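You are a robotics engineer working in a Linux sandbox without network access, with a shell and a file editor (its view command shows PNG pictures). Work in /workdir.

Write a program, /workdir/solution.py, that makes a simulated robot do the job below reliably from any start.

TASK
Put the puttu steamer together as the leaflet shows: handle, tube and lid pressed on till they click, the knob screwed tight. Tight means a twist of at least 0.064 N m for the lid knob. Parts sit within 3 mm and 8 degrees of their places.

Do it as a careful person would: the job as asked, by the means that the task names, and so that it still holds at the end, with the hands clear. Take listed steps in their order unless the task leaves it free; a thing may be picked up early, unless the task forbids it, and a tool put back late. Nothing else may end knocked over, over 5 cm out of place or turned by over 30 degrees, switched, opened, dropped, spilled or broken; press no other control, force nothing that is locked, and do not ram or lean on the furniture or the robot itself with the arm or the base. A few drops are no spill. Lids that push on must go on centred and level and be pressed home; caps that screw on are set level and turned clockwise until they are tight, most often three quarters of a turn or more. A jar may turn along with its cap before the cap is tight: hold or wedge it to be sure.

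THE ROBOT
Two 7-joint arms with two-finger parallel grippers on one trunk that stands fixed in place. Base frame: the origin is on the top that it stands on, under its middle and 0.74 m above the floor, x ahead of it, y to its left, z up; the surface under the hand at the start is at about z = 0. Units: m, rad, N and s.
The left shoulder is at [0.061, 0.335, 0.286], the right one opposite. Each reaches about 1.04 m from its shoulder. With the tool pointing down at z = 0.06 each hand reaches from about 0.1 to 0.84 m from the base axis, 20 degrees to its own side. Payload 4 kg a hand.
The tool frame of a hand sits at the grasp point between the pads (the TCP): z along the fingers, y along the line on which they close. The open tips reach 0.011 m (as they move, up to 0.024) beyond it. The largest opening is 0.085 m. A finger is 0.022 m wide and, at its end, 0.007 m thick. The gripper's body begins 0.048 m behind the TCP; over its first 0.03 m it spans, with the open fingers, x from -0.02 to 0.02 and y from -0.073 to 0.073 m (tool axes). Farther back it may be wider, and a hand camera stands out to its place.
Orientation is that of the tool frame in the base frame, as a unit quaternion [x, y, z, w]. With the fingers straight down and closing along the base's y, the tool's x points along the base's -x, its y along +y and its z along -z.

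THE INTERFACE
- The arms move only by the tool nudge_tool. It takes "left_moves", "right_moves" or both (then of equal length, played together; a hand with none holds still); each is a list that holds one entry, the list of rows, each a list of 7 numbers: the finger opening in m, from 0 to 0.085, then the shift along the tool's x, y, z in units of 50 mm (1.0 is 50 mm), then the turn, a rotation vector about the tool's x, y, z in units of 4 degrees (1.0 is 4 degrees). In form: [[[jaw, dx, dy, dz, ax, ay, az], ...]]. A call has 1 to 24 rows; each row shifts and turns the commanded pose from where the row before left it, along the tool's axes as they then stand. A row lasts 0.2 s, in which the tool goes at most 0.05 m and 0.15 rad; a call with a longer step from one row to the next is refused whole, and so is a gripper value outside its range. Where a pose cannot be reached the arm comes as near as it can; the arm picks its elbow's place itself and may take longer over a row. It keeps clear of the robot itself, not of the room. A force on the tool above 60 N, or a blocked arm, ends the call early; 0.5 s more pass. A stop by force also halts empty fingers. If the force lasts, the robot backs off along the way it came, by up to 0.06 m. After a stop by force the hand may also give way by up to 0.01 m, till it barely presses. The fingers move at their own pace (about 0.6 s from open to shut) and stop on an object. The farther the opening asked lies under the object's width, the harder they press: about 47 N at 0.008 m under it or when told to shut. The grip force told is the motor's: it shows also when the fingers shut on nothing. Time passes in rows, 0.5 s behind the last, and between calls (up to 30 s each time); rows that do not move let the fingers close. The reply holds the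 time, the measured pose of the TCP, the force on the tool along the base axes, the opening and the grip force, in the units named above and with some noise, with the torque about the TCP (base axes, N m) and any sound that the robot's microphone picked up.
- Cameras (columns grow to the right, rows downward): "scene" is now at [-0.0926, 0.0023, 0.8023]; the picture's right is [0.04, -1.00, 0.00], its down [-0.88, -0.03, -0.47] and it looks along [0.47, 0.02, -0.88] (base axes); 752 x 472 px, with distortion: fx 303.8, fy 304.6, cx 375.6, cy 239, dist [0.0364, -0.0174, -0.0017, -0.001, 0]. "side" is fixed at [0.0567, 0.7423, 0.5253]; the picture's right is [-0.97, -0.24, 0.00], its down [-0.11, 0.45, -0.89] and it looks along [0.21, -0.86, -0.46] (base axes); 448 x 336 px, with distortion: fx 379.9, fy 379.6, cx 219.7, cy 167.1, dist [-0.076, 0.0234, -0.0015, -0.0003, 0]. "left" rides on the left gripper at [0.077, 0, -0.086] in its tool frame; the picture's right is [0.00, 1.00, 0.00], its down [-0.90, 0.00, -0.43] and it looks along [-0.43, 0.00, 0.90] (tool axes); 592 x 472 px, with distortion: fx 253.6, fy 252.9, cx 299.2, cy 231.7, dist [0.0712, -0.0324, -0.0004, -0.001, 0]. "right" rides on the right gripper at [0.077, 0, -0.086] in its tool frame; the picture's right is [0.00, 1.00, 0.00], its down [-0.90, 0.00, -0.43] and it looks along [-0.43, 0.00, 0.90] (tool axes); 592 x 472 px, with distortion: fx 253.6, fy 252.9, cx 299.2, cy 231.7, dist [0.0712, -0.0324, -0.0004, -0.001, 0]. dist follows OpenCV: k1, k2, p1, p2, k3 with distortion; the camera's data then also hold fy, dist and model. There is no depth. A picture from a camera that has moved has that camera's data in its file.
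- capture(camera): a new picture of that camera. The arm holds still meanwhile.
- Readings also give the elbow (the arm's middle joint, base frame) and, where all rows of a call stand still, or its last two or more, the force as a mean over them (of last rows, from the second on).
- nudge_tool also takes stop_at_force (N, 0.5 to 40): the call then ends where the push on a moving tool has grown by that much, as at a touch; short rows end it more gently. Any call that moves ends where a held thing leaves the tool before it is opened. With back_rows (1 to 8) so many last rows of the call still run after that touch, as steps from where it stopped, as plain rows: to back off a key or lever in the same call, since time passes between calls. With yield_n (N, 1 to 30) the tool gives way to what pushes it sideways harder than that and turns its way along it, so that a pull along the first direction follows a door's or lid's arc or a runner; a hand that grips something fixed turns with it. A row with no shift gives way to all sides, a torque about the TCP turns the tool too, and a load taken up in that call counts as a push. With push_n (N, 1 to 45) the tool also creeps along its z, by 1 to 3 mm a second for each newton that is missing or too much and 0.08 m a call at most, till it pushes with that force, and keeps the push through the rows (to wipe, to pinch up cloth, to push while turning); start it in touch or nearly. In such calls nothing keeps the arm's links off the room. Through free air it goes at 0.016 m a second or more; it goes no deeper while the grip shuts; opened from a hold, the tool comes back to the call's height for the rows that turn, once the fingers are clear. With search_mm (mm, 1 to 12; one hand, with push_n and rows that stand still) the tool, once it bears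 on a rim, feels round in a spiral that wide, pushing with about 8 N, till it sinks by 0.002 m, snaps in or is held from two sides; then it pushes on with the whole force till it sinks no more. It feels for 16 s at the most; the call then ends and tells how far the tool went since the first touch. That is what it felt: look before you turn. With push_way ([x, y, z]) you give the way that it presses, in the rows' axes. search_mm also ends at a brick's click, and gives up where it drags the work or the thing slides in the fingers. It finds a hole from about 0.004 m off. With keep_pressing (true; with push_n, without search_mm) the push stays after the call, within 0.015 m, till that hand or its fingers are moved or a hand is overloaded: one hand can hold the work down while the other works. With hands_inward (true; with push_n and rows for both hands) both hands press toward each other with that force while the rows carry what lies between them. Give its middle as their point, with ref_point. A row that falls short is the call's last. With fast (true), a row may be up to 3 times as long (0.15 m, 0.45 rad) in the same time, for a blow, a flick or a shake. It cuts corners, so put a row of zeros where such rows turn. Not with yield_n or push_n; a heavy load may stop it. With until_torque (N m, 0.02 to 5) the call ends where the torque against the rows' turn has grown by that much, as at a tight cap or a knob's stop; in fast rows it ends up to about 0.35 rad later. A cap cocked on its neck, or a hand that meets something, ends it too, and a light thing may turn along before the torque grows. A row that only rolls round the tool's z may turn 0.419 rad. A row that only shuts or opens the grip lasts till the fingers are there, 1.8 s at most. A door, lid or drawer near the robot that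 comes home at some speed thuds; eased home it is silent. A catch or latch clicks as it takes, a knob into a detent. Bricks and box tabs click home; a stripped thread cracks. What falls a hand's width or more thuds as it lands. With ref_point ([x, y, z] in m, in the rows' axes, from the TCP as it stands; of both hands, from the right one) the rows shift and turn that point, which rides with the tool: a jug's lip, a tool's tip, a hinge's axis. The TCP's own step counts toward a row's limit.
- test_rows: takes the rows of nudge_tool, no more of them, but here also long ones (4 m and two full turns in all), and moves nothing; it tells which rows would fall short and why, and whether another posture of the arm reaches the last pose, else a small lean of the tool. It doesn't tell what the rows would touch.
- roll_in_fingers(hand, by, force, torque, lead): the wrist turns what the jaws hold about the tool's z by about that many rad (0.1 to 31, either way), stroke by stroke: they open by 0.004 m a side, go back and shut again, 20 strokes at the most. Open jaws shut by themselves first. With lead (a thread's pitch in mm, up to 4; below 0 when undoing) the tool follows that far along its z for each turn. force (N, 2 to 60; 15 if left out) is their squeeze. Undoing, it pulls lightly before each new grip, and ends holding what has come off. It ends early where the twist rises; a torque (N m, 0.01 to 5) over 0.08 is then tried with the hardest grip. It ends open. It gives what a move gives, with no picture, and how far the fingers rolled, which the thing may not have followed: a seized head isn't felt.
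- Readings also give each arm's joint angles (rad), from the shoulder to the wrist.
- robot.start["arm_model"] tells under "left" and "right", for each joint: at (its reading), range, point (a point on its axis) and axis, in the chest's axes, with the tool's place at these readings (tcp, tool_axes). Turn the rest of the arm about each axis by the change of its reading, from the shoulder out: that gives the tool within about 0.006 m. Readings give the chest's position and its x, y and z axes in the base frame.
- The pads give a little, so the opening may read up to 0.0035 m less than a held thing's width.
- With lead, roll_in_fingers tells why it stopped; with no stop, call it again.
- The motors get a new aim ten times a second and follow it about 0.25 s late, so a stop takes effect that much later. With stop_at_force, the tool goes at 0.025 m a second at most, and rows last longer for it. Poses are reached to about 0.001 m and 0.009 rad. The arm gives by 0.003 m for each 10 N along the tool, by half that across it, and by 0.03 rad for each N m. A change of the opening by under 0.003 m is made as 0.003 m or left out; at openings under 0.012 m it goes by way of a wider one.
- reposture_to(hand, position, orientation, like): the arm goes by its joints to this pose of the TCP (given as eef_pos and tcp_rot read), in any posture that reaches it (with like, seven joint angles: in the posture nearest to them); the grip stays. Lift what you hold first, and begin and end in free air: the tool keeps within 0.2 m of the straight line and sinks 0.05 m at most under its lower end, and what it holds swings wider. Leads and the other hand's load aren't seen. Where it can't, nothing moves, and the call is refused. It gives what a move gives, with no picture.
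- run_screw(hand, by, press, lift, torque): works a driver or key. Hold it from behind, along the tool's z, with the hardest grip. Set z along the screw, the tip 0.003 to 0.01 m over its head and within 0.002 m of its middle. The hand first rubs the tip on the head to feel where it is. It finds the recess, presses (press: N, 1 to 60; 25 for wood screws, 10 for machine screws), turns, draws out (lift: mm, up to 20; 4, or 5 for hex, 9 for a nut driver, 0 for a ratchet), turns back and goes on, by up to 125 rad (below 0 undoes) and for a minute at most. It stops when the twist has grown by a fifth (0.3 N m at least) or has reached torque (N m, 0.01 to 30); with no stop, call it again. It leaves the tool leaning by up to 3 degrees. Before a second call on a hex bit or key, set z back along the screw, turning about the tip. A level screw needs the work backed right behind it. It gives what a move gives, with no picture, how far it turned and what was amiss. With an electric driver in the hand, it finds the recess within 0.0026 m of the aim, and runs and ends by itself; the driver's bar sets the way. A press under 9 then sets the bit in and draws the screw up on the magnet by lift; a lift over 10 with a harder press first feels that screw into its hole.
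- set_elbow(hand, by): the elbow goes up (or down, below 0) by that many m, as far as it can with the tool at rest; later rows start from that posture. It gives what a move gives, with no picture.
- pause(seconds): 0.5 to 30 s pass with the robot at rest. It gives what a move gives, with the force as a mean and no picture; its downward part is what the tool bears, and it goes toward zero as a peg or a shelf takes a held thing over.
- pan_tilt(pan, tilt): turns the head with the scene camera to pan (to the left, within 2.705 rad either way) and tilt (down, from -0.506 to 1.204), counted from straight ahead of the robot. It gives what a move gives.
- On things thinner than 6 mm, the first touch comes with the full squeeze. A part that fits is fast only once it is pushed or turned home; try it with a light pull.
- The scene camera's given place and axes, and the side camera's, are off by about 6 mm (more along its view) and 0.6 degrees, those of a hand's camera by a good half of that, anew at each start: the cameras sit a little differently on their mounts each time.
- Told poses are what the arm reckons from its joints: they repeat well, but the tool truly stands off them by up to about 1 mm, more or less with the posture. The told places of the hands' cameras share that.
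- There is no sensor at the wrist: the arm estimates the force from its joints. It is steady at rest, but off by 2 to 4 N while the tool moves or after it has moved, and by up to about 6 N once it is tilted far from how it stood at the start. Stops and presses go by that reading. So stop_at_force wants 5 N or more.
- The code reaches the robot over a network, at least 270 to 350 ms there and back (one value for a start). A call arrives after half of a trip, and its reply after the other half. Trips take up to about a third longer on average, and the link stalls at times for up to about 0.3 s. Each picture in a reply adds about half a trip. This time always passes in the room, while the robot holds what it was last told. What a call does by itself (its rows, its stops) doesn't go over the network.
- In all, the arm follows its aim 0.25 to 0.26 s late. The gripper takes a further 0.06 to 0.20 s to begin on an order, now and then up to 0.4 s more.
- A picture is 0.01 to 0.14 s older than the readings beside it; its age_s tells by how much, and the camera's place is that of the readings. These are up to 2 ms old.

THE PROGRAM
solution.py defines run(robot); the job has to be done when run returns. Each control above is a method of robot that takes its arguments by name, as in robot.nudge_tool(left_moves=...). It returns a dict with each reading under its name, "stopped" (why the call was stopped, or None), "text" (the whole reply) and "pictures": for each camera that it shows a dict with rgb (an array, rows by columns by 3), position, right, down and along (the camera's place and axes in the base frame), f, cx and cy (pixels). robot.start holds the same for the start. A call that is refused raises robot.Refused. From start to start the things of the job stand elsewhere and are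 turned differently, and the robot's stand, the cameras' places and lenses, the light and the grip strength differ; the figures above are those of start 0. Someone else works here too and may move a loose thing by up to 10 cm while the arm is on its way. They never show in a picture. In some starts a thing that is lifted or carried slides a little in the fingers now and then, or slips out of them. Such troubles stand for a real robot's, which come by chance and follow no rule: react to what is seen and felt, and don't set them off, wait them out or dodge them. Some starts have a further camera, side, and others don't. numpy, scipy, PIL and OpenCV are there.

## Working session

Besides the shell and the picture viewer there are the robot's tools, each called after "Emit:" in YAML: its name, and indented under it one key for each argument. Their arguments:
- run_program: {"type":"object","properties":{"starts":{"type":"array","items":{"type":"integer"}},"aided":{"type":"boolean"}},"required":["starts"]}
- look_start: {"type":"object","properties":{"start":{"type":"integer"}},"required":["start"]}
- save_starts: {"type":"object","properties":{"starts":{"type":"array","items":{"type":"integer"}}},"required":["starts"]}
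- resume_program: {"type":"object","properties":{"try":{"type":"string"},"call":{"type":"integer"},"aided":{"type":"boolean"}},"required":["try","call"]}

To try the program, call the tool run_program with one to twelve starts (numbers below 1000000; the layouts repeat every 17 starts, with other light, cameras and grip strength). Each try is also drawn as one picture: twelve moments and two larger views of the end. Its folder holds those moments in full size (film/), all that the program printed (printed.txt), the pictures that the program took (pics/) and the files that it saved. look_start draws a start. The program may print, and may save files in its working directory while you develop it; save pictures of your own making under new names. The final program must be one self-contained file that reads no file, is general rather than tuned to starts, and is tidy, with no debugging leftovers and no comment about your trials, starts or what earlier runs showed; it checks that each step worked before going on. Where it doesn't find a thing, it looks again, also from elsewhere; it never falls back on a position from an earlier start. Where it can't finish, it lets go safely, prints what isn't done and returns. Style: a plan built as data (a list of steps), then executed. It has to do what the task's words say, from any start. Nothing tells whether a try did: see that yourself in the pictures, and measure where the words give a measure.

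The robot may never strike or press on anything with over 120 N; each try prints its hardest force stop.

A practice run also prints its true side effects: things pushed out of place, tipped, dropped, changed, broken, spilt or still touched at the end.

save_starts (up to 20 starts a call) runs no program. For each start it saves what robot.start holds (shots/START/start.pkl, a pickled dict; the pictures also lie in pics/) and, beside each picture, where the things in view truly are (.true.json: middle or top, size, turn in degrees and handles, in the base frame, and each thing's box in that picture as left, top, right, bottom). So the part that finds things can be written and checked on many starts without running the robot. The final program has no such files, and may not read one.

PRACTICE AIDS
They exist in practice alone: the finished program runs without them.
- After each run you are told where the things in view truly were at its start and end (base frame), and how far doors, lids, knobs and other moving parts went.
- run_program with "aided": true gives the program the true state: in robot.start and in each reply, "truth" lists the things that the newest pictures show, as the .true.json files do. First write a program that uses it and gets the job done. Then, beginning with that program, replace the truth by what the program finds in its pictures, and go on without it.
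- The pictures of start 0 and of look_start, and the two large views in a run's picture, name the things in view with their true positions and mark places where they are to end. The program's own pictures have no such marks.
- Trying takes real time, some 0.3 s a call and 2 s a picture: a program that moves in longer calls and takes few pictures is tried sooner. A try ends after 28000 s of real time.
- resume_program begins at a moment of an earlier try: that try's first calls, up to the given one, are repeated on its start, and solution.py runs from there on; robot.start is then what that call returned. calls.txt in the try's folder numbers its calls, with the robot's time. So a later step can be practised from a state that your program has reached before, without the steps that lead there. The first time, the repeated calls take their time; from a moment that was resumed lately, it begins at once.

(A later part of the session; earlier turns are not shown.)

```bash
cd /workdir; cat dev/lg.sh; echo; sed -n '1,/make room/p' runs/043_start83/log.txt | cut -c1-200 | head -70
```

```text
#!/bin/bash
# compact view of a run's log: lg.sh folder [from] [to]
sed 's/lead999//g; s/l1.00 //g; s/nudge_tool //; s/stopped in row [0-9]* ([a-z]* hand): the force on the tool changed by as much.*/TOUCH/; s/stop_at_force/saf/; s/  */ /g' /workdir/runs/$1/log.txt | awk -v a=${2:-0} -v b=${3:-99999} '$1>=a && $1<=b' | cut -c1-${W:-210}

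  0    0 ===== survey the table cpu1
  3    3 find #0 leaflet 3 -> leaflet s0.49 w0.31 l0.65 ev124 lead999 @[ 621.3 -170.1  132.5] 
  3    3 find #1 pot 3 -> pot s0.44 w0.22 l0.53 ev162 lead999 @[247.6  -7.4  56. ] e[ 3.6 -0.5] yaw+0.3
  3    3 find #2 tube 3 -> tube s0.39 w0.30 l0.62 ev106 lead999 @[501.6  90.   27.8] e[ 0.6 -2.  -0.2] tilt 91.6/91.0
  3    3 stirs #6 tube cpu5
  7    9  = False
  7    9 ===== keep the tube from rolling away cpu5
  7    9 ===== calibrate the cameras cpu5
  7    9 calibrate  cpu5
 53  102  meas #7 pot 8 -> pot s0.30 w0.06 l0.54 ev-82 lead999 @[287.6   6.7  55.2] e[-1.6  1.8] yaw-0.2
 53  102  find #8 pot 1 -> pot s0.54 w0.54 l0.49 ev141 lead999 @[300.8   3.5  56. ] e[11.7 -1.3] yaw-0.9
 53  102  . pot s0.35 w0.05 l0.54 ev641 lead999 @[288.6   5.6  56.1] e[-0.4  0.5] yaw+0.0 9
 53  102  . pot s0.35 w0.06 l0.54 ev517 lead999 @[288.6   5.5  56. ] e[-0.4  0.5] yaw+0.0 8
 53  102  meas #12 pot 8 -> pot s0.35 w0.06 l0.55 ev592 lead999 @[288.8   5.3  56.1] e[-0.2  0.3] yaw+0.0
 53  102  find #13 pot 1 -> pot s0.57 w0.57 l1.00 ev155 lead999 @[289.9   5.3  56.1] e[0.9 0.4] yaw-0.6
 53  102  . pot s0.36 w0.06 l0.55 ev666 lead999 @[288.7   5.5  56.2] e[-0.3  0.4] yaw-0.0 9
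 53  102  . pot s0.35 w0.06 l0.55 ev540 lead999 @[288.7   5.5  56.1] e[-0.4  0.4] yaw-0.0 8
 53  102  meas #17 pot 8 -> pot s0.35 w0.07 l0.55 ev599 lead999 @[288.8   5.3  56.1] e[-0.2  0.3] yaw-0.0
 53  102  find #18 pot 1 -> pot s0.57 w0.57 l0.49 ev154 lead999 @[290.    5.2  56. ] e[0.9 0.3] yaw-0.7
 53  102  . pot s0.36 w0.06 l0.55 ev656 lead999 @[288.7   5.5  56.2] e[-0.3  0.4] yaw-0.0 9
 53  102  . pot s0.35 w0.06 l0.55 ev537 lead999 @[288.6   5.5  56.1] e[-0.4  0.4] yaw-0.0 8
 53  102  meas #22 pot 8 -> pot s0.35 w0.07 l0.55 ev606 lead999 @[288.8   5.3  56.1] e[-0.2  0.3] yaw-0.0
 53  102  find #23 pot 1 -> pot s0.57 w0.57 l1.00 ev154 lead999 @[289.8   5.2  56.1] e[0.8 0.3] yaw-0.7
 53  102  . pot s0.36 w0.06 l0.55 ev653 lead999 @[288.7   5.5  56.2] e[-0.3  0.4] yaw-0.0 9
 53  102  . pot s0.35 w0.06 l0.55 ev544 lead999 @[288.6   5.5  56.1] e[-0.4  0.4] yaw-0.0 8
 53  102  !! TROUBLE the views of the pot do not agree
 53  102 PRINT calibrate the cameras: the views of the pot do not agree
 53  102 recover  cpu90
 56  135 find #27 leaflet 1 -> leaflet s0.58 w0.58 l1.00 ev99 lead999 @[ 622.8 -168.6  132.5] 
 56  135 find #28 pot 1 -> pot s0.54 w0.54 l0.50 ev140 lead999 @[300.7   3.5  56. ] e[11.7 -1.4] yaw-0.8
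 56  135 find #29 tube 1 -> tube s0.52 w0.52 l0.53 ev74 lead999 @[517.1  90.6  26. ] e[16.1 -1.4 -2. ] tilt 92.3/91.0
 56  135 stirs #33 tube cpu91
 60  138  = False
 60  138 calibrate  cpu91
106  236  meas #34 pot 8 -> pot s0.39 w0.28 l0.57 ev1037 lead999 @[287.6   5.7  54.7] e[-1.7  0.8] yaw-0.2
106  236  find #35 pot 1 -> pot s0.55 w0.55 l0.50 ev145 lead999 @[300.9   3.4  56. ] e[11.8 -1.5] yaw-0.7
106  236  . pot s0.47 w0.42 l0.57 ev2115 lead999 @[288.6   5.3  56.4] e[-0.4  0.3] yaw-0.1 9
106  236  . pot s0.47 w0.42 l0.57 ev1972 lead999 @[288.6   5.3  56.2] e[-0.5  0.3] yaw-0.1 8
106  236  meas #39 pot 8 -> pot s0.47 w0.42 l0.59 ev2006 lead999 @[288.6   5.3  56.2] e[-0.4  0.3] yaw-0.1
106  236  find #40 pot 1 -> pot s0.58 w0.58 l0.51 ev160 lead999 @[289.9   4.8  56. ] e[ 0.9 -0.1] yaw-0.5
106  236  . pot s0.47 w0.42 l0.59 ev2114 lead999 @[288.6   5.3  56.4] e[-0.4  0.3] yaw-0.1 9
106  236  . pot s0.47 w0.42 l0.59 ev1975 lead999 @[288.6   5.3  56.2] e[-0.5  0.3] yaw-0.1 8
106  236 mounts ('scene', array([-2.2,  2.6, -5.7, -0.5,  0.1, -0.3])) ('left', array([-0.5,  0.4, -6.8,  0.1,  0.3,  0. ])) ('right', array([ 1.8,  1.7, -4.1,  0.3, -0.1,  0. ]))
106  236 find #47 leaflet 9 -> leaflet s0.57 w0.58 l1.00 ev142 lead999 @[ 617.1 -165.2  132.5] 
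106  236 find #48 tube 9 -> tube s0.50 w0.28 l0.63 ev454 lead999 @[502.3  92.8  27.7] e[ 1.3  0.8 -0.3] tilt 91.3/91.0
106  236 find #49 ring 9 -> ring s0.61 w0.50 l0.62 ev372 lead999 @[333.7 250.3  14.5] e[-0.3  1.3 -0.5] tilt 0.4/0.0
106  236 find #50 sleeve 9 -> sleeve s0.63 w0.58 l0.71 ev469 lead999 @[ 388.3 -218.5   35.4] e[ 1.3 -1.5 -0.6] tilt 16.2/16.0
106  236 find #51 handle 9 -> handle s0.50 w0.47 l0.52 ev172 lead999 @[ 300.2 -335.9   17.4] e[ 0.2 -4.9 -3.6] tilt 178.4/0.0
106  236 find #52 lid 9 -> lid s0.44 w0.38 l0.52 ev73 lead999 @[ 423.  -408.3   18.6] e[ 1.  -0.3  0.6] tilt 16.7/16.0
106  236 find #53 disc 9 -> disc s0.60 w0.54 l0.74 ev593 lead999 @[234.4 119.7  23.2] e[-0.6  0.7  0.2] tilt 0.6/0.0
106  236 find #54 knob 9 -> knob s0.33 w0.26 l0.62 ev17 lead999 @[ 310.9 -246.4   23.3] e[-1.1 -2.4  2.3] tilt 87.0/0.0
106  236 ===== make room for the handle cpu161
```

```bash
cd /workdir; sed -n '/set the gasket on the neck/,/lay the steam disc/p' runs/043_start83/log.txt | grep -v "find #" | cut -c1-230 | head -90
```

```text
221  485 ===== set the gasket on the neck cpu180
221  485 locate  ring cpu180
225  493  meas #72 ring 1 -> ring s0.76 w0.76 l0.41 ev226 lead999 @[334.7 248.7  17.1] e[ 0.7 -0.3  2.1] tilt 2.3/0.0
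228  498  meas #73 ring 2 -> ring s0.66 w0.65 l0.47 ev345 lead999 @[334.2 249.1  15.1] e[0.2 0.1 0.1] tilt 0.6/0.0
228  498   meas #74 sleeve 2 -> sleeve s0.62 w0.62 l0.58 ev50 lead5 @[ 389.  -228.8   39.6] e[  2.  -11.8   3.6] tilt 90.3/16.0
228  498  meas #75 disc 2 -> disc s0.52 w0.39 l0.65 ev129 lead79 @[234.9 118.8  23.5] e[-0.1 -0.2  0.5] tilt 1.5/0.0
237  518 confirm #77 ring cpu185
237  518  . ring s0.65 w0.64 l1.00 ev561 lead999 @[333.9 249.2  15.2] e[-0.1  0.2  0.2] tilt 0.2/0.0 3
239  522   > nudge_tool right {'stop_at_force': 9} z 36.8 F [-1.9 -1.2  0. ] w 24.8 {}
240  524   held right w7.9/7.0 lean0 tilt0 off [ 0.2  0.1 -0.1]
249  540 gauge #78 right cpu186
249  540  . ring s0.44 w0.33 l1.00 ev115 lead999 @[275.2   4.4 160.1] e[0.2 1.4 1.1] tilt 0.5/1.0 | pot s0.49 w0.49 l1.00 ev594 lead999 @[334.   -7.3  56.6] e[0.3 1.3] yaw+0.2 2
249  540 engage  right cpu186
253  544  gauge #79 right cpu186
253  544   . ring s0.46 w0.44 l1.00 ev163 lead999 @[275.7   5.7 122.5] e[-0.3  0.7  0.5] tilt 0.8/1.0 | pot s0.47 w0.47 l1.00 ev492 lead999 @[334.2  -7.6  56.6] e[0.5 1.1] yaw+0.2 2
255  548   > nudge_tool right {'stop_at_force': 5} z 137.3 F [-0.6 -0.5  2.8] w 7.9 {}
258  549  gauge #80 right cpu186
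258  549   . ring s0.53 w0.48 l1.00 ev213 lead999 @[276.1   6.1 115.2] e[0.1 1.1 0.2] tilt 0.4/1.0 | pot s0.45 w0.41 l1.00 ev396 lead999 @[334.2  -7.3  56.6] e[0.4 1.5] yaw+0.1 2
263  555 inspect  ring cpu186
263  555  examine #81 ring cpu186
263  555   . pot s0.44 w0.43 l1.00 ev448 lead999 @[334.1  -7.9  56.7] e[0.3 0.9] yaw+0.1 2
263  555   . pot s0.45 w0.43 l1.00 ev427 lead999 @[334.2  -7.9  56.7] e[0.3 0.9] yaw+0.1 | ring s0.38 w0.16 l1.00 ev35 lead999 @[277.8   5.   92.8] e[  1.8   0.  -22.2] tilt 5.0/1.0 2
263  555   . pot s0.44 w0.42 l1.00 ev421 lead999 @[334.1  -7.9  56.7] e[0.3 0.9] yaw+0.1 | ring s0.26 w0.16 l1.00 ev-31 lead999 @[279.    4.4 101.3] e[  3.   -0.6 -13.7] tilt 6.0/1.0 2
263  555   . pot s0.45 w0.43 l1.00 ev447 lead999 @[334.1  -7.9  56.7] e[0.3 0.9] yaw+0.1 | ring s0.32 w0.25 l1.00 ev11 lead999 @[276.5   5.7 105.4] e[ 0.5  0.7 -9.6] tilt 3.4/1.0 2
263  555   . pot s0.49 w0.48 l1.00 ev489 lead999 @[334.2  -7.9  56.7] e[0.4 0.8] yaw+0.2 | ring s0.58 w0.54 l1.00 ev286 lead999 @[276.6   5.3 115.2] e[0.6 0.3 0.2] tilt 1.3/1.0 2
263  555   . pot s0.49 w0.48 l1.00 ev487 lead999 @[334.2  -7.9  56.7] e[0.4 0.8] yaw+0.2 | ring s0.58 w0.54 l1.00 ev281 lead999 @[276.6   5.3 115.1] e[0.6 0.3 0.1] tilt 1.3/1.0 2
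263  555   = True [  0.    0.  109.9]
263  555 ===== push the gasket down onto its ledge cpu187
263  555 press_on_top  ring cpu187
270  568  confirm #82 pot cpu187
270  568   . pot s0.54 w0.54 l1.00 ev425 lead999 @[334.1  -8.5  60.2] e[0.2 0.3] yaw+0.0 1
272  576   > nudge_tool right {'stop_at_force': 28} z 117.7 F [-2.4 -4.4 25.8] w 50.4 {}
275  581 inspect  ring cpu187
283  597  examine #83 ring cpu187
283  597   . pot s0.50 w0.49 l1.00 ev643 lead999 @[334.2  -8.5  56.7] e[0.3 0.4] yaw-0.0 2
283  597   . pot s0.53 w0.51 l1.00 ev673 lead999 @[334.2  -8.5  56.7] e[0.3 0.4] yaw-0.0 | ring s0.66 w0.65 l1.00 ev133 lead999 @[276.5   5.5  92.3] e[ 0.5  0.5 -0.7] tilt 0.9/0.0 2
283  597   . pot s0.54 w0.52 l1.00 ev682 lead999 @[334.2  -8.5  56.7] e[0.4 0.4] yaw-0.0 | ring s0.50 w0.48 l1.00 ev128 lead999 @[276.3   5.1 101.2] e[0.3 0.1 8.2] tilt 1.2/0.0 2
283  597   . pot s0.54 w0.53 l1.00 ev689 lead999 @[334.2  -8.5  56.7] e[0.3 0.4] yaw-0.0 | ring s0.47 w0.46 l1.00 ev113 lead999 @[276.4   5.1 101.2] e[0.4 0.1 8.2] tilt 0.8/0.0 2
283  597   . pot s0.52 w0.51 l1.00 ev605 lead999 @[334.2  -8.5  56.7] e[0.3 0.4] yaw-0.0 | ring s0.27 w0.26 l1.00 ev-30 lead999 @[277.    5.8 110.4] e[ 1.   0.8 17.4] tilt 5.9/0.0 2
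283  597   . pot s0.50 w0.49 l1.00 ev540 lead999 @[334.2  -8.5  56.7] e[0.3 0.4] yaw-0.0 | ring s0.22 w0.19 l1.00 ev-72 lead999 @[276.3   8.3 114.7] e[ 0.3  3.3 21.7] tilt 7.6/0.0 2
283  597   = True [ 0.   0.  95.9]
283  597 PRINT push the gasket down onto its ledge: the ring is not home
283  597 recover  cpu188
283  597  locate  pot cpu188
290  611   meas #84 pot 1 -> pot s0.50 w0.50 l1.00 ev272 lead234 @[334.1  -7.9  56.7] e[0.3 0.9] yaw+0.0
293  618   meas #85 pot 2 -> pot s0.51 w0.50 l1.00 ev598 lead452 @[333.7  -7.7  56.8] e[-0.3  1.1] yaw-0.0
293  618 press_on_top  ring cpu195
298  629  confirm #86 pot cpu195
298  629   . pot s0.43 w0.43 l1.00 ev202 lead999 @[333.3  -7.7  56.7] e[-0.7  1. ] yaw-0.0 1
300  635   > nudge_tool right {'stop_at_force': 28} z 117.6 F [-2.5 -6.3 26.4] w 50.8 {}
303  640 inspect  ring cpu195
311  656  examine #87 ring cpu196
311  656   . pot s0.51 w0.48 l1.00 ev668 lead999 @[334.4  -8.5  56.7] e[0.5 0.3] yaw-0.1 2
311  656   . pot s0.53 w0.50 l1.00 ev683 lead999 @[334.4  -8.5  56.7] e[0.5 0.2] yaw-0.1 | ring s0.72 w0.71 l1.00 ev133 lead999 @[276.6   5.4  92.4] e[ 0.6  0.4 -0.6] tilt 1.0/0.0 2
311  656   . pot s0.54 w0.50 l1.00 ev686 lead999 @[334.4  -8.5  56.6] e[0.5 0.3] yaw-0.1 | ring s0.50 w0.49 l1.00 ev120 lead999 @[276.6   5.2 101.2] e[0.6 0.2 8.2] tilt 0.4/0.0 2
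311  656   . pot s0.54 w0.50 l1.00 ev689 lead999 @[334.4  -8.5  56.6] e[0.5 0.3] yaw-0.1 | ring s0.51 w0.50 l1.00 ev131 lead999 @[276.5   5.2 101.2] e[0.5 0.2 8.2] tilt 0.7/0.0 2
311  656   . pot s0.52 w0.49 l1.00 ev629 lead999 @[334.4  -8.5  56.7] e[0.5 0.3] yaw-0.1 | ring s0.26 w0.25 l1.00 ev-32 lead999 @[276.8   6.4 110.4] e[ 0.8  1.4 17.4] tilt 6.0/0.0 2
311  656   . pot s0.51 w0.48 l1.00 ev569 lead999 @[334.5  -8.5  56.7] e[0.5 0.4] yaw-0.1 | ring s0.23 w0.18 l1.00 ev-72 lead999 @[275.    7.8 114.5] e[-1.   2.8 21.5] tilt 4.1/0.0 2
311  656   = True [ 0.  0. 96.]
311  656 PRINT push the gasket down onto its ledge: the ring is not home
311  656 recover  cpu196
311  656  locate  pot cpu196
318  670   meas #88 pot 1 -> pot s0.50 w0.50 l1.00 ev266 lead230 @[334.2  -7.8  56.7] e[0.2 0.9] yaw-0.0
321  677   meas #89 pot 2 -> pot s0.51 w0.50 l1.00 ev605 lead482 @[333.6  -7.8  56.8] e[-0.4  0.9] yaw-0.0
321  677 press_on_top  ring cpu202
326  687  confirm #90 pot cpu203
326  687   . pot s0.43 w0.43 l1.00 ev202 lead999 @[333.2  -7.7  56.7] e[-0.8  1. ] yaw+0.0 1
328  694   > nudge_tool right {'stop_at_force': 28} z 117.6 F [-3.  -5.2 26. ] w 50.8 {}
331  698 inspect  ring cpu203
339  715  examine #91 ring cpu203
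339  715   . pot s0.50 w0.47 l1.00 ev643 lead999 @[334.1  -8.5  56.6] e[0.2 0.2] yaw+0.0 2
339  715   . pot s0.52 w0.49 l1.00 ev660 lead999 @[334.2  -8.5  56.7] e[0.2 0.1] yaw+0.0 | ring s0.68 w0.66 l1.00 ev143 lead999 @[276.5   5.3  92.4] e[ 0.5  0.3 -0.6] tilt 0.6/0.0 2
339  715   . pot s0.53 w0.49 l1.00 ev667 lead999 @[334.2  -8.5  56.6] e[0.2 0.2] yaw+0.0 | ring s0.51 w0.49 l1.00 ev129 lead999 @[276.4   5.2 101.1] e[0.4 0.2 8.1] tilt 0.5/0.0 2
339  715   . pot s0.53 w0.49 l1.00 ev655 lead999 @[334.2  -8.5  56.7] e[0.2 0.1] yaw+0.0 | ring s0.32 w0.25 l1.00 ev10 lead999 @[276.2   5.2 102.9] e[0.2 0.2 9.9] tilt 4.8/0.0 2
339  715   . pot s0.51 w0.48 l1.00 ev592 lead999 @[334.2  -8.5  56.7] e[0.2 0.2] yaw+0.0 | ring s0.27 w0.27 l1.00 ev-26 lead999 @[276.8   6.2 110.5] e[ 0.8  1.2 17.5] tilt 6.2/0.0 2
339  715   . pot s0.50 w0.47 l1.00 ev540 lead999 @[334.2  -8.4  56.7] e[0.2 0.2] yaw-0.0 | ring s0.24 w0.19 l1.00 ev-58 lead999 @[276.2   8.8 115.1] e[ 0.2  3.8 22.1] tilt 8.5/0.0 2
339  715   = True [ 0.   0.  87.5]
339  715 ===== lay the steam disc on the neck cpu204
```

```bash
cd /workdir && wc -l src/*.py && cat src/l_eyes.py
```

```text
   112 src/a_head.py
   232 src/b_solids.py
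    99 src/c_parts.py
    80 src/d_kin.py
    83 src/e_hand.py
   114 src/f_room.py
   307 src/g_arm.py
   123 src/h_view.py
   145 src/i_fit.py
   200 src/j_search.py
    92 src/k_look.py
   245 src/l_eyes.py
   193 src/m_hands.py
   370 src/n_job.py
    52 src/o_plan.py
  2447 total


# ---------------------------------------------------------------- keeping track of the things

class Eyes(Cameras):
    """Finds the things and keeps the room's poses true to the pictures."""

    def update(self, views, names, near=None):
        """Find these things anew, the known ones only where they lie near a place and show in a view."""
        room = self.room
        for name in names:
            if name in room.mounted or any(arm.load and arm.load.name == name for arm in self.rig.arms):
                continue
            place = room.centre(name) if name in room.poses else None
            if place is not None and (near is not None and length(place - near) > 0.2
                                      or not any(view.shows(place[None])[0] for view in views)):
                continue
            search = Search(room, name, views)
            find = search.find if near is None or name in STANDING else search.measure
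            for body in map(find, [None] if place is None else [place, None]):
                if body and body.likely:
                    room.poses[name] = body.T
                    break

    def find_boards(self, views):
        self.room.boards = []
        while len(self.room.boards) < 4 and (body := Search(self.room, "board", views).find()) and body.likeness > 0.4:
            self.room.boards.append(body.T)

    def calibrate(self):
        """Learn how the cameras truly sit on their mounts, from views of the pot from all sides."""
        views = []
        for arm in self.rig.arms:
            own, target = [], self.room.poses["pot"][:3, 3] + 0.08 * Z
            for _ in range(4):
                own.append(self.look(target, 0.2, (15, 35, 50), unlike(own, target, roll=1.2), "pot", arm))
            views += own
        overview = self.glance()
        if not self.adjust(overview, views):
            self.mounts.update({camera: np.eye(4) for camera in self.mounts})
            self.room.poses.pop("pot")
            raise Trouble("the views of the pot do not agree")
        return overview + views

    def adjust(self, overview, views):
        """Fit the cameras' mounts to the pot and the boards; tells whether the hands' views then agree on the pot."""
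        room, others = self.room, self.room.solids(but=("pot",))
        for turn_number in range(4):
            pot = Search(room, "pot", views).measure(room.centre("pot"))
            if pot is None:
                return False
            room.poses["pot"] = pot.T
            self.line_up(overview[0])
            self.find_boards(overview)
            boards = [Body(SHAPES["board"], T, UPRIGHT) for T in room.boards]
            reaches = (12, 10, 8, 6, 5, 4, 3, 2, 2)[3 * (turn_number % 2):]
            fit([pot, *boards], overview + views, others, reaches, calibrate=True)
            room.poses["pot"] = pot.T
            fit([pot], views, others, (2,))
            if turn_number and pot.plain:
                return True
        return False

    def line_up(self, view):
        """Turn the mount of this view's camera so that the pot shows where it is known to stand."""
        seen = Search(self.room, "pot", [view]).find(self.room.centre("pot"), 0.05)
        if seen and seen.likely:
            shown, known = (apply(inverse(view.pose) @ T, 0.08 * Z) for T in (seen.T, self.room.poses["pot"]))
            self.mounts[view.camera] = self.mounts[view.camera] @ pose(R=swing(shown, known))

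    def study(self, name, place):
        """Look at a place from two sides; the views, if they plainly show the thing there or close by."""
        room, shape = self.room, self.room.shape(name)
        lead, taken, views, distance = place, [], [], 0.15 + shape.radius
        for _ in range(5):
            wish = broadside(name, room.poses.get(name), unlike(views, place))
            taken.append(self.look(place, distance, (10, 25, 40), wish, name))
            views.append(taken[-1])
            body = Search(room, name, views).measure(place, aloft=place[2] > max(0.06, shape.centre[2] + 0.015))
            if not (body and body.plain):
                views = views[-1:]
                body = Search(room, name, views).measure()
                if not (body and body.likely):
                    break
            place, room.poses[name] = body.centre, body.T
            close = sum(length(view.eye - place) < 1.7 * distance for view in views)
            if close > (1 if body.sure and body.lead > 10 + 0.1 * body.evidence else 2):
                if self.mistaken(name, place, views, body.evidence):
                    return None
                room.poses[name] = body.T
                return views
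        self.mistaken(name, lead, taken[:2], 0)
        return None

    def mistaken(self, name, place, views, evidence):
        """Forget a part, and tell whether a like one fits its place with more evidence; that one is noted there."""
        room = self.room
        if name == "pot":
            return False
        room.poses.pop(name, None)
        for other in SEATS:
            if other not in (name, *room.mounted) and rivals(name, other) and (
                    abs(SHAPES[other].radius - SHAPES[name].radius) < 16 * MM):
                rival = Search(room, other, views).measure(place)
                if rival and length(rival.centre - place) < 0.018 and rival.evidence > evidence:
                    room.poses[other] = rival.T
                    return True
        return False

    def leads(self, name):
        """Places where a thing may be, each from a wider search than the one before."""
        room, tried = self.room, []
        last = room.centre(name) if name in room.poses else None
        if last is not None:
            yield last
        if name in SEATS and "pot" in room.poses and (last is None or length((last - room.poses["pot"][:3, 3])[:2]) < 0.02):
            self.inspect(name)
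            if name in room.poses or name in room.mounted:
                yield room.centre(name) if name in room.poses else None
        for gather in (self.glance, self.roam):
            room.poses.pop(name, None)
            views = gather()
            for _ in range(3):
                if body := Search(room, name, views, tried).find():
                    tried.append(body.centre)
                    yield body.centre

    def locate(self, name):
        """Measure closely where a thing is, and its neighbours; the views that did it."""
        for place in self.leads(name):
            if name in self.room.mounted:
                return []
            if views := self.study(name, place):
                if name != "pot" and not self.room.mount_if_on(name, self.room.poses[name]):
                    self.update(views, [other for other in THINGS[1:] if other != name], place)
                return views
        for other in SEATS:  # a part noted in a wrong place may be what hides it
            self.room.poses.pop(other, None)
        self.update(self.glance(), [tall for tall in ("tube", "sleeve") if tall != name])
        raise Trouble(f"the {name} is nowhere to be seen")

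    def stirs(self, name, before):
        """Whether a thing moves by itself: whether its part of the scene camera's view changes more than the table."""
        table = before.within(*self.room.bounds) * before.unmasked > 0.5
        thing = before.cover(SHAPES[name], self.room.poses[name]) > 0
        for view in self.snap(*["scene"] * 3) if thing.any() else ():
            change = np.log((view.image.mean(2) + 8) / (before.image.mean(2) + 8))
            change = abs(cv2.GaussianBlur(change - np.median(change), (0, 0), 0.8))
            if np.percentile(change[thing], 97) > 2.5 * np.percentile(change[table], 97):
                return True
        return False

    def spot(self, name, view, within=0.04):
        """Find a thing by one view alone, close to where it was."""
        place = self.room.centre(name)
        body = Search(self.room, name, [view]).measure(place)
        if not (body and body.plain and length(body.centre - place) < within):
            raise Trouble(f"the {name} is not where it was")
        self.room.note(name, body.T)

    def steamer(self, views, spread, others=()):
        """The steamer where it was, free to shift only in those directions that these views tell well."""
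        body = Body(self.room.steamer, self.room.poses["pot"])
        rays = [unit(body.centre - view.eye)[:2] for view in views if len(body.edges(view, others).points) > 60]
        told, ways = np.linalg.eigh(sum((np.eye(2) - np.outer(ray, ray) for ray in rays), np.zeros((2, 2))))
        body.axes = frame(Z, np.r_[ways[:, 0], 0])
        body.spread = np.r_[np.where(told > 0.35, spread[:2], 0.03 * MM), spread[2:]]
        return body

    def confirm(self, name, views):
        """Check that a thing still is where it was, in the last of these views too, and measure it with them all."""
        room = self.room
        body = self.steamer(views, UNMOVED) if name == "pot" else Body(SHAPES[name], room.poses[name])
        fit([body], views, room.solids(but=(name,)))
        if not (body.steady if name == "pot" else body.plain):
            raise Trouble(f"the {name} is not where it was")
        room.note(name, body.T)

    def watch_seat(self, arm):
        """Bring the other hand's camera to see the held part and its seat from the side, and measure both."""
        name, views = arm.load.name, self.snap(arm.hand)
        mouth = self.room.seat(name, SEATS[name].entry + 0.01)

        def slantwise(cameras):
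            x, y, _ = apply(inverse(mouth), cameras[:, :3, 3]).T
            return 10 * abs(np.arctan2(abs(y), x) - 40 * DEG)

        wish = slantwise if name == "handle" else unlike(views, mouth[:3, 3], 70 * DEG)
        self.gauge(arm, views + [self.look(mouth[:3, 3], 0.18, (55, 70, 80), wish, "pot", arm.other)])

    def gauge(self, arm, views, steamer=True):
        """Measure how the part sits in this arm's fingers, and with it the steamer."""
        room, name, tool = self.room, arm.load.name, arm.tool
        pot = [self.steamer(views, UNMOVED, [(SHAPES[name], arm.held)])] if steamer else []
        others = room.solids(but=("pot",) if steamer else ())
        pads = pose((fingertip(arm.width) - 8 * MM) * Z)
        planned = inverse(arm.load.grasp.tool @ pads)
        slid = untwist(inverse(pads) @ arm.load.place @ inverse(planned)) * (1, 0, 1, 0, 1, 0)

        def guess(slide):
            return Body(SHAPES[name], tool @ pads @ twist(slid + slide) @ planned, GRIPPED, tool[:3, :3])

        part = guess(np.zeros(6))
        fit([part, *pot], views, others)
        for good, pivots in (("sure", (-0.2, 0, 0.2)), ("plain", (-1.0, -0.7, -0.45, 0.45, 0.7, 1.0))):
            if not getattr(part, good):
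                slides = itertools.product((-5 * MM, 0, 5 * MM), [0], (-4 * MM, 0, 4 * MM, 8 * MM), [0], pivots, [0])
                part = best_fit([part, *(guess(np.array(slide)) for slide in slides)], views, room.solids())
                fit([part, *pot], views, others)
        if not all(body.steady for body in (part, *pot)):
            raise Trouble(f"the {name} or the steamer is not where it was")
        arm.load = arm.load._replace(place=inverse(tool) @ part.T)
        room.poses.update(("pot", body.T) for body in pot)

    def inspect(self, name, views=()):
        """Count a part to the steamer only if views show it on its way home; tells whether they do."""
        if views and self.examine(name, views):
            return True
        mouth = self.room.seat(name, SEATS[name].entry)
        target, views = mouth[:3, 3], []
        for _ in range(2):
            wish = broadside(name, mouth, unlike(views, target, 60 * DEG))
            views.append(self.look(target, 0.2, (40, 55, 70), wish, "pot"))
        if not self.examine(name, views) and name not in self.room.poses:
            body = Search(self.room, name, views).measure(target, aloft=True)
            if body and body.plain:
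                self.room.poses[name] = body.T
        return name in self.room.mounted

    def examine(self, name, views):
        room, seat = self.room, SEATS[name]
        room.mount(name, None)
        others, trials = room.solids(but=("pot",)), []
        for height in (None, *np.linspace(seat.home, seat.entry, min(5, 2 + int((seat.entry - seat.home) / 0.007)))):
            part = [] if height is None else [Body(SHAPES[name], room.seat(name, height))]
            trials.append([self.steamer(views, UPRIGHT, [(SHAPES[name], room.seat(name, seat.home))]), *part])
            fit(trials[-1], views, others)
        steamer, *found = max(trials, key=lambda bodies: sum(body.evidence for body in bodies))
        if steamer.steady:
            room.poses["pot"] = steamer.T
        for part in found:
            tell_from_neck(name, part, views, room)
            if not (part.steady and room.mount_if_on(name, part.T)) and part.plain:
                room.poses[name] = part.T
        return name in room.mounted
```

```bash
cd /workdir && cat dev/snap.py && ls runs 2>/dev/null | tail -30; ls
```

```text
"""Rebuild the state of a spied run:  R=Run(folder); j,s,args=R.at(k)"""
exec(open('/workdir/dev/data.py').read())
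from PIL import Image
class Run:
    def __init__(R,folder):
        R.folder=folder=glob.glob(f'/workdir/runs/{folder}')[-1];R.__dict__.update(pickle.load(open(folder+'/spy.pkl','rb')))
    def view(R,i,mounts):
        d=R.views[i];rgb=np.array(Image.open(R.file(d)).convert('RGB'))
        v=View(dict(d['picture'],rgb=rgb),d['camera'],d['told'],mounts,np.float64(d['balls']));v.rgb=rgb;v.name=f"{d['n']} {d['camera']}";v.truth=d['truth'];return v
    def file(R,d):
        if d['n']==0: return f"{R.folder}/pics/000_{d['camera']}.png"
        fs=sorted((int(f.split('/')[-1].split('_')[0]),f) for f in glob.glob(R.folder+'/pics/*.png') if '/000_' not in f)
        f=fs[[r[0] for r in R.replies if r[1]=='capture'].index(d['n'])][1];assert d['camera'] in f;return f
    def at(R,k,pics=True):
        s=R.snaps[k];j=Job.__new__(Job);j.room=r=Room();j.rig=Rig(types.SimpleNamespace(start=R.start),r);j.eyes=Eyes(j.rig);j.hands=Hands(j.rig,j.eyes)
        j.rig.readings.update(s['readings']);r.back,r.right,r.left=s['table'];r.boards=list(s['boards']);j.eyes.mounts.update(s['mounts'])
        for n,T in s['mounted'].items(): r.mount(n,T)
        r.poses=dict(s['poses'])
        for a,l in zip(j.rig.arms,s['loads']): a.load=l and Load(l[0],l[1],Grasp(*l[2]))
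        if not pics: return j,s,None
        def un(a):
            if isinstance(a,tuple) and a and isinstance(a[0],str):
                return R.view(a[1],j.eyes.mounts) if a[0]=='view' else [R.view(i,j.eyes.mounts) for i in a[1]] if a[0]=='views' else j.rig.arms[HANDS.index(a[1])]
            return a
        if s['extra']: j.search=Search(r,s['extra'][0],un(s['extra'][1]),s['extra'][2])
        return j,s,[un(a) for a in s['args']]
def desc(b): return 'None' if b is None else f"s{b.support:.2f} w{b.weakest:.2f} l{b.likeness:.2f} ev{b.evidence:.0f} @{b.centre*1e3} tilt{angle_between(b.T[:3,2],Z)/DEG:.1f}"
040_start64
041_start69
041_start70
041_start71
041_start72
041_start73
041_start74
041_start75
041_start76
041_start77
041_start78
041_start79
041_start80
042_start70
042_start72
042_start73
042_start74
042_start76
043_start81
043_start82
043_start83
043_start84
043_start85
043_start86
043_start87
043_start88
043_start89
043_start90
043_start91
043_start92
dev
pics
runs
shots
solution.py
src
start0
```

```bash
cd /workdir && cat src/a_head.py src/c_parts.py src/f_room.py
```

```text
"""Put the puttu steamer together: handle, gasket, steam disc, tube, sleeve, lid and knob, in the leaflet's order.

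The parts are found by fitting their shapes to the cameras' pictures. The job is the list PLAN at the end of this file;
each of its steps checks its own result by sight, sound or feel, and is tried afresh if that check fails.
"""

import contextlib
import copy
import functools
import itertools
import re
from collections import namedtuple

import cv2
import numpy as np
from scipy.spatial.distance import cdist
from scipy.spatial.transform import Rotation

MM = 0.001
DEG = np.pi / 180
X, Y, Z = np.eye(3)
HANDS = ("left", "right")


# ---------------------------------------------------------------- rigid poses

def length(v):
    return np.sqrt(np.einsum("...i,...i", v, v))


def unit(v):
    v = np.asarray(v, float)
    return v / np.maximum(length(v), 1e-12)[..., None]


def pose(p=(0, 0, 0), R=np.eye(3)):
    """A pose, or a stack of them, from places and axes."""
    T = np.zeros(np.broadcast_shapes(np.shape(p)[:-1], np.shape(R)[:-2]) + (4, 4))
    T[..., :3, :3], T[..., :3, 3], T[..., 3, 3] = R, p, 1
    return T


def rotation(rotvec):
    return cv2.Rodrigues(np.asarray(rotvec, float).reshape(3, 1))[0]


def rotvec(R):
    return Rotation.from_matrix(R[:3, :3]).as_rotvec()


def turn(axis, angle):
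    return pose(R=rotation(np.asarray(axis, float) * angle))


def twist(v):
    """The pose of a small motion: three shifts, then a rotation vector."""
    return pose(v[:3], rotation(v[3:6]))


def untwist(T):
    return np.r_[T[:3, 3], rotvec(T)]


def inverse(T):
    return pose(-T[:3, :3].T @ T[:3, 3], T[:3, :3].T)


def apply(T, points):
    return np.asarray(points) @ T[:3, :3].T + T[:3, 3]


def shifted(T, d):
    """One pose or a stack of them, moved by d in the base's axes."""
    return pose(T[..., :3, 3] + d, T[..., :3, :3])


def backed(T, distance):
    """One pose or a stack of them, moved back along its own z."""
    return T @ pose(-distance * Z)


def angle_between(a, b):
    return np.arccos(np.clip(np.sum(unit(a) * unit(b), axis=-1), -1, 1))


def swing(a, b):
    """The least rotation that takes direction a to direction b."""
    axis = np.cross(a, b)
    if length(axis) < 1e-9:
        axis = np.cross(a, X if abs(unit(a)[0]) < 0.9 else Y)
    return rotation(unit(axis) * angle_between(a, b))


def frame(z, x):
    """Axes whose z is given and whose x is as near to the given x as can be."""
    z = unit(z)
    y = unit(np.cross(z, x))
    return np.stack(np.broadcast_arrays(np.cross(y, z), y, z), -1)


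def heading(angle):
    return np.stack([np.cos(angle), np.sin(angle), 0.0 * angle], -1)


def gap(A, B):
    """The distance and the angle between two poses."""
    return length(A[:3, 3] - B[:3, 3]), length(rotvec(A[:3, :3].T @ B[:3, :3]))


def between(A, B, s):
    R = A[:3, :3] @ rotation(s * rotvec(A[:3, :3].T @ B[:3, :3]))
    return pose((1 - s) * A[:3, 3] + s * B[:3, 3], R)


# ---------------------------------------------------------------- the steamer's parts (sizes in mm)

def pipe(inner, outer, height):
    return Lathe([(inner, 0), (outer, 0), (outer, height), (inner, height)])


SHAPES = {
    "pot": Shape(
        Lathe([(0, 0), (42, 0), (52, 6), (60, 14), (64, 24), (65, 34), (63.6, 44), (60.3, 54), (54, 64), (47.5, 72),
               (36, 79), (28, 82), (30, 82), (30, 87.5), (23, 87.5), (23, 112), (20.2, 112), (20.2, 85.5), (0, 85.5)]),
        block(59, 88, -9, 9, 52.5, 57.7), block(79.4, 84.4, -7, 7, 57.7, 75.6)),
    "handle": Shape(
        Prism([rectangle(-8, 8, -13, 13), rectangle(-2.9, 2.9, -7.4, 7.4)[::-1]], 0, 21.6),
        Rounded(Prism([[(6.4, -5.7), (93.3, -10.1), (99.6, -5.5), (99.6, 5.5), (93.3, 10.1), (6.4, 5.7)]], 3, 14.4), 2.4)),
    "ring": Shape(pipe(23.2, 29, 9)),
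    "disc": Shape(Lathe([(0, 0), (18.5, 0), (18.5, 6.7), (22.3, 6.7), (22.3, 9), (6, 9), (6, 25), (0, 25)])),
    "tube": Shape(Lathe([(23.4, 0), (26, 0), (26, 38), (28.4, 38), (28.4, 42.5), (26, 42.5), (26, 140), (23.4, 140)])),
    "sleeve": Shape(pipe(26.7, 30, 58)),
    "lid": Shape(Lathe([(26.4, 0), (29.4, 0), (29.4, 12), (2.5, 12), (2.5, 20), (0, 20), (0, 10), (26.4, 10)])),
    "knob": Shape(Lathe([(2.8, 0), (7.7, 0), (7.7, 10), (12.6, 10), (12.6, 19.7), (0, 22), (0, 9), (2.8, 9)])),
    "board": Shape(block(-85, 85, -125, 125, 0, 10), pitch=20 * MM),
    "leaflet": Shape(Moved(Prism([[(0, 0), (191, 0), (135, 265)]], -210, 210), turn(X, 90 * DEG)), pitch=20 * MM),
}

# An upright tube mirrors the table: only its mouth has the colour of steel.
MOUTH = Lathe([(0, 139), (26, 139), (26, 140), (0, 140)]).skin(4 * MM)

# Only its stem tells the disc from the rim of the neck.
STEM = Shape(Lathe([(0, 12), (6, 12), (6, 25), (0, 25)]))

FINISHES = {"leaflet": "paper", "pot": "steel", "tube": "steel", "ring": "orange", "sleeve": "brown",
            "handle": "black", "lid": "steel", "disc": "steel", "knob": "black", "board": "board"}
THINGS = ("leaflet", "pot", "tube", "ring", "sleeve", "handle", "lid", "disc", "knob")
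STANDING = ("leaflet", "pot", "board")
ROUND = ("ring", "disc", "tube", "sleeve", "lid", "knob")
EITHER_WAY = ("ring", "sleeve")
CLICKING = ("handle", "tube", "lid")


def swerve(name, A, B):
    """By how much two poses of a thing differ in their turn; a round part's turn about its own axis is none."""
    angle = angle_between(A[:3, 2], B[:3, 2]) if name in ROUND else gap(A, B)[1]
    return min(angle, np.pi - angle) if name in EITHER_WAY else angle


def tipped(tilts, step):
    """The axes of a round part at these tilts, in directions a step apart (degrees)."""
    return [rotation(heading(angle) * tilt * DEG) for tilt in tilts
            for angle in np.linspace(0, 2 * np.pi, max(1, round(360 * np.sin(tilt * DEG) / step)), endpoint=False)]


def turned(yaws, rolls=(0,)):
    return [rotation(Z * yaw * DEG) @ rotation(X * roll * DEG) for roll in rolls for yaw in yaws]


WAYS_TO_LIE = {
    "leaflet": turned(range(-18, 19, 3)), "board": turned(range(0, 180, 5)), "pot": turned(range(0, 360, 10)),
    "handle": turned(range(0, 360, 6), (0, 90, 180, 270)), "tube": tipped((0, 91, 180), 8),
    "ring": tipped((0, 18, 36), 16), "sleeve": tipped((0, 14, 90), 15), "lid": tipped((0, 18, 36, 90, 162), 18),
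    "disc": tipped((0, 28, 60, 135, 160), 22), "knob": tipped((0, 25, 66, 90, 155, 180), 24),
}

# Where each part goes: how far out from the pot's axis; the height of its foot where it begins to engage, where it
# counts as on, where it can be let go and where it is home; and by how much it may stand higher since it is soft.
Seat = namedtuple("Seat", "out entry on loose home give", defaults=(0,))
SEATS = {name: Seat(*np.array(sizes) * MM) for name, sizes in {
    "handle": (82, 75.6, 71.5, 61.5, 58), "ring": (0, 112, 113.8, 109.5, 87.5, 3), "disc": (0, 112, 108.6, 105.3, 105.3),
    "tube": (0, 114.3, 107, 98, 97), "sleeve": (0, 237, 143, 139.5, 139.5), "lid": (0, 237, 232.6, 228.3, 227),
    "knob": (0, 248, 245.8, 243.5, 239.5)}.items()}

# Where the pads may meet a thing: the point between them, its width there, the opening to come with, how far the
# tips go past the point, the fingers' leans from straight down (degrees, the most wanted first) and a cost.
Pinch = namedtuple("Pinch", "point width opening bite leans cost closing way", defaults=(0, Y, -Z))
PINCHES = {
    "handle": [Pinch((0, 0, 15), 26, 46, 6, (0, 20, -20, 45, -45, 135, 180, 225)),
               Pinch((55, 0, 8), 22, 44, 4, (0, 45, -45, 135, 180, 225), 2),
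               Pinch((55, 0, 8), 16, 40, 5, (0, 30, -30, 150, 180, 210), 2, Z, Y),
               Pinch((70, 0, 8), 16, 40, 0.5, (30, -30, 50, -50, 130, 150, 210, 230), 5, Z, Y)],
    "ring": [Pinch((0, 26.1, 5), 7, 25, 2.7, (0,)), Pinch((0, 26.1, 5), 7, 25, 2.7, (20,), 6)],
    "disc": [Pinch((0, 0, 19), 12, 32, 6, (0, 20, 45, 70, 90)), Pinch((0, 0, 3), 37, 60, 3, (180,), 2),
             Pinch((0, 0, 8), 44.6, 66, 4, (0, 30, 60, 90, 120, 150, 180), 3)],
    "tube": [Pinch((0, 0, 100), 52, 85, 12, (60, 75, 45, 90, 120)), Pinch((0, 0, 130), 52, 80, 10, (0, 25)),
             Pinch((0, 0, 72), 52, 85, 12, (75, 60, 90, 120), 1), Pinch((0, 0, 14), 52, 80, 10, (180, 135, 90), 2)],
    "sleeve": [Pinch((0, 0, 50), 60, 82, 8, (0, 25)), Pinch((0, 0, 36), 60, 85, 9, (45, 65, 90, 120), 1)],
    "lid": [Pinch((0, 0, 7), 58.8, 82, 4, (0, 180)), Pinch((0, 0, 7), 58.8, 82, 6, (45, 90, 135), 2)],
    "knob": [Pinch((0, 0, 16), 26, 46, 4.5, (0, 25, 45, 65)), Pinch((0, 0, 5), 15.4, 38, 2.5, (180,), 2),
             Pinch((0, 0, -1), 15.4, 38, 6, (160,), 3), Pinch((0, 0, -7), 15.4, 38, 11, (135,), 4),
             Pinch((0, 0, 15), 26, 46, 4, (90, 135, 180), 3)],
    "neck": [Pinch((0, 0, 102), 46, 70, 6, (25, 40, 55))],
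    "shaft": [Pinch((145, 0, 66), 23, 44, 6, (0, 30, -30, 55))],
    "stack": [Pinch((0, 0, 119), 52, 80, 10, (70, 80)), Pinch((0, 0, 212), 52, 80, 10, (90, 80), 1)],
}

# How the fingertips press a part home: their opening and the height of its top over its foot.
Press = namedtuple("Press", "opening top")
PRESSES = {"handle": Press(0, 22 * MM), "ring": Press(49 * MM, 8.5 * MM), "tube": Press(42 * MM, 140 * MM),
           "lid": Press(38 * MM, 12 * MM)}


# ---------------------------------------------------------------- what is known of the room

class Trouble(Exception):
    """Something went wrong that a fresh attempt may mend."""


class Misheld(Trouble):
    """The held part cannot go to its place as it sits in the fingers."""


class OutOfReach(Trouble):
    """An arm did not get as far as it was sent."""


class NoWay(Trouble):
    """No move was found that brings a hand where it is wanted."""


class Crowded(Trouble):
    """A part lies where no hand can get at it."""


class Room:
    """The table's bounds and the poses of what stands on it."""

    DEPTH, SHELF_DEPTH, SHELF_HEIGHT = 0.8, 0.37, 0.77

    def __init__(self):
        self.back, self.right, self.left = 0.62, -0.55, 0.6
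        self.boards = []
        self.poses = {}
        self.mounted = {}
        self.steamer = SHAPES["pot"]

    bounds = property(lambda self: np.array([(self.back - self.DEPTH, self.right), (self.back, self.left)]))

    def mount(self, name, place):
        """Count a part to the steamer, at a place in the pot's axes, or (with None) no longer."""
        self.poses.pop(name, None)
        self.mounted.pop(name, None)
        if place is not None:
            self.mounted[name] = place
        self.steamer = Shape(SHAPES["pot"], *(Moved(SHAPES[n], T) for n, T in self.mounted.items()))

    def note(self, name, T):
        """Take a better pose of a thing; a round part keeps its turn about its own axis, which does not show."""
        old = self.poses[name][:3, :3]
        self.poses[name] = pose(T[:3, 3], swing(old[:, 2], T[:3, 2]) @ old) if name in ROUND else T

    def mount_if_on(self, name, T):
        """Count a part to the steamer if at this pose it is on its way home; tells whether it is."""
        seat, pot = SEATS[name], self.poses["pot"]
        if name == "handle":  # it hides the tab, and so has to tell how the pot is turned
            x, y, _ = apply(inverse(pot), T[:3, 3])
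            pot = pot @ turn(Z, np.clip(np.arctan2(y, x), -10 * DEG, 10 * DEG))
        x, y, z = apply(inverse(pot), T[:3, 3])
        if np.hypot(x - seat.out, y) < 3 * MM and swerve(name, T, pot) < 10 * DEG and seat.home - 4 * MM < z < seat.on:
            self.poses["pot"] = pot
            self.mount(name, pose((seat.out, 0, seat.home if z < seat.home + 2.5 * MM else z)))
        return name in self.mounted

    def loosen(self, name):
        T = self.poses["pot"] @ self.mounted[name]
        self.mount(name, None)
        self.poses[name] = T

    def shape(self, name):
        return self.steamer if name == "pot" else SHAPES[name]

    def things(self, but=()):
        named = [*self.poses.items(), *(("board", T) for T in self.boards)]
        return [(name, self.shape(name), T) for name, T in named if name not in but]

    def solids(self, but=()):
        """The shapes and poses of the things that may hide a part."""
        return [(shape, T) for _, shape, T in self.things((*but, "board", "leaflet"))]

    def centre(self, name):
        return apply(self.poses[name], self.shape(name).centre)

    def dots(self, name):
        """A thing's skin as balls without a radius."""
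        points = apply(self.poses[name], self.shape(name).points)
        return np.c_[points, np.zeros(len(points))]

    def seat(self, name, height):
        """The pose of a part on the line along which it goes on, at a height over the table."""
        return self.poses["pot"] @ pose((SEATS[name].out, 0, height))

    def clearance(self, balls, but=(), floor=0.0):
        """How far each ball is from the table, the walls, the wall shelf and the things (0.05 m at most)."""
        (x, y, z), r = np.moveaxis(balls[..., :3], -1, 0), balls[..., 3]
        shelf = np.maximum(self.back - self.SHELF_DEPTH - x, self.SHELF_HEIGHT - z)
        d = np.minimum.reduce([z - floor, self.back - x, y - self.right, self.left - y, shelf]) - r
        for name, shape, T in self.things(but):
            near = length(balls[..., :3] - apply(T, shape.centre)) - r < shape.radius + 0.05
            if near.any():
                off = shape.distance(apply(inverse(T), balls[near][:, :3])) - r[near]
                d[near] = np.minimum(d[near], off - (10 * MM if name == "leaflet" else 0))
        return np.minimum(d, 0.05)


def apart(balls, others):
    """How far each ball is from the other balls (0.05 m at most)."""
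    def gaps(a, b):
        return cdist(a[:, :3], b[:, :3]) - a[:, 3:] - b[:, 3]

    flat, (hulls, groups) = balls.reshape(-1, 4), bundles(others)
    near, d = gaps(flat, hulls) < 0.05, np.full(len(flat), 0.05)
    for k in np.flatnonzero(near.any(0)):
        d[near[:, k]] = np.minimum(d[near[:, k]], gaps(flat[near[:, k]], others[groups == k]).min(1))
    return d.reshape(balls.shape[:-1])
```

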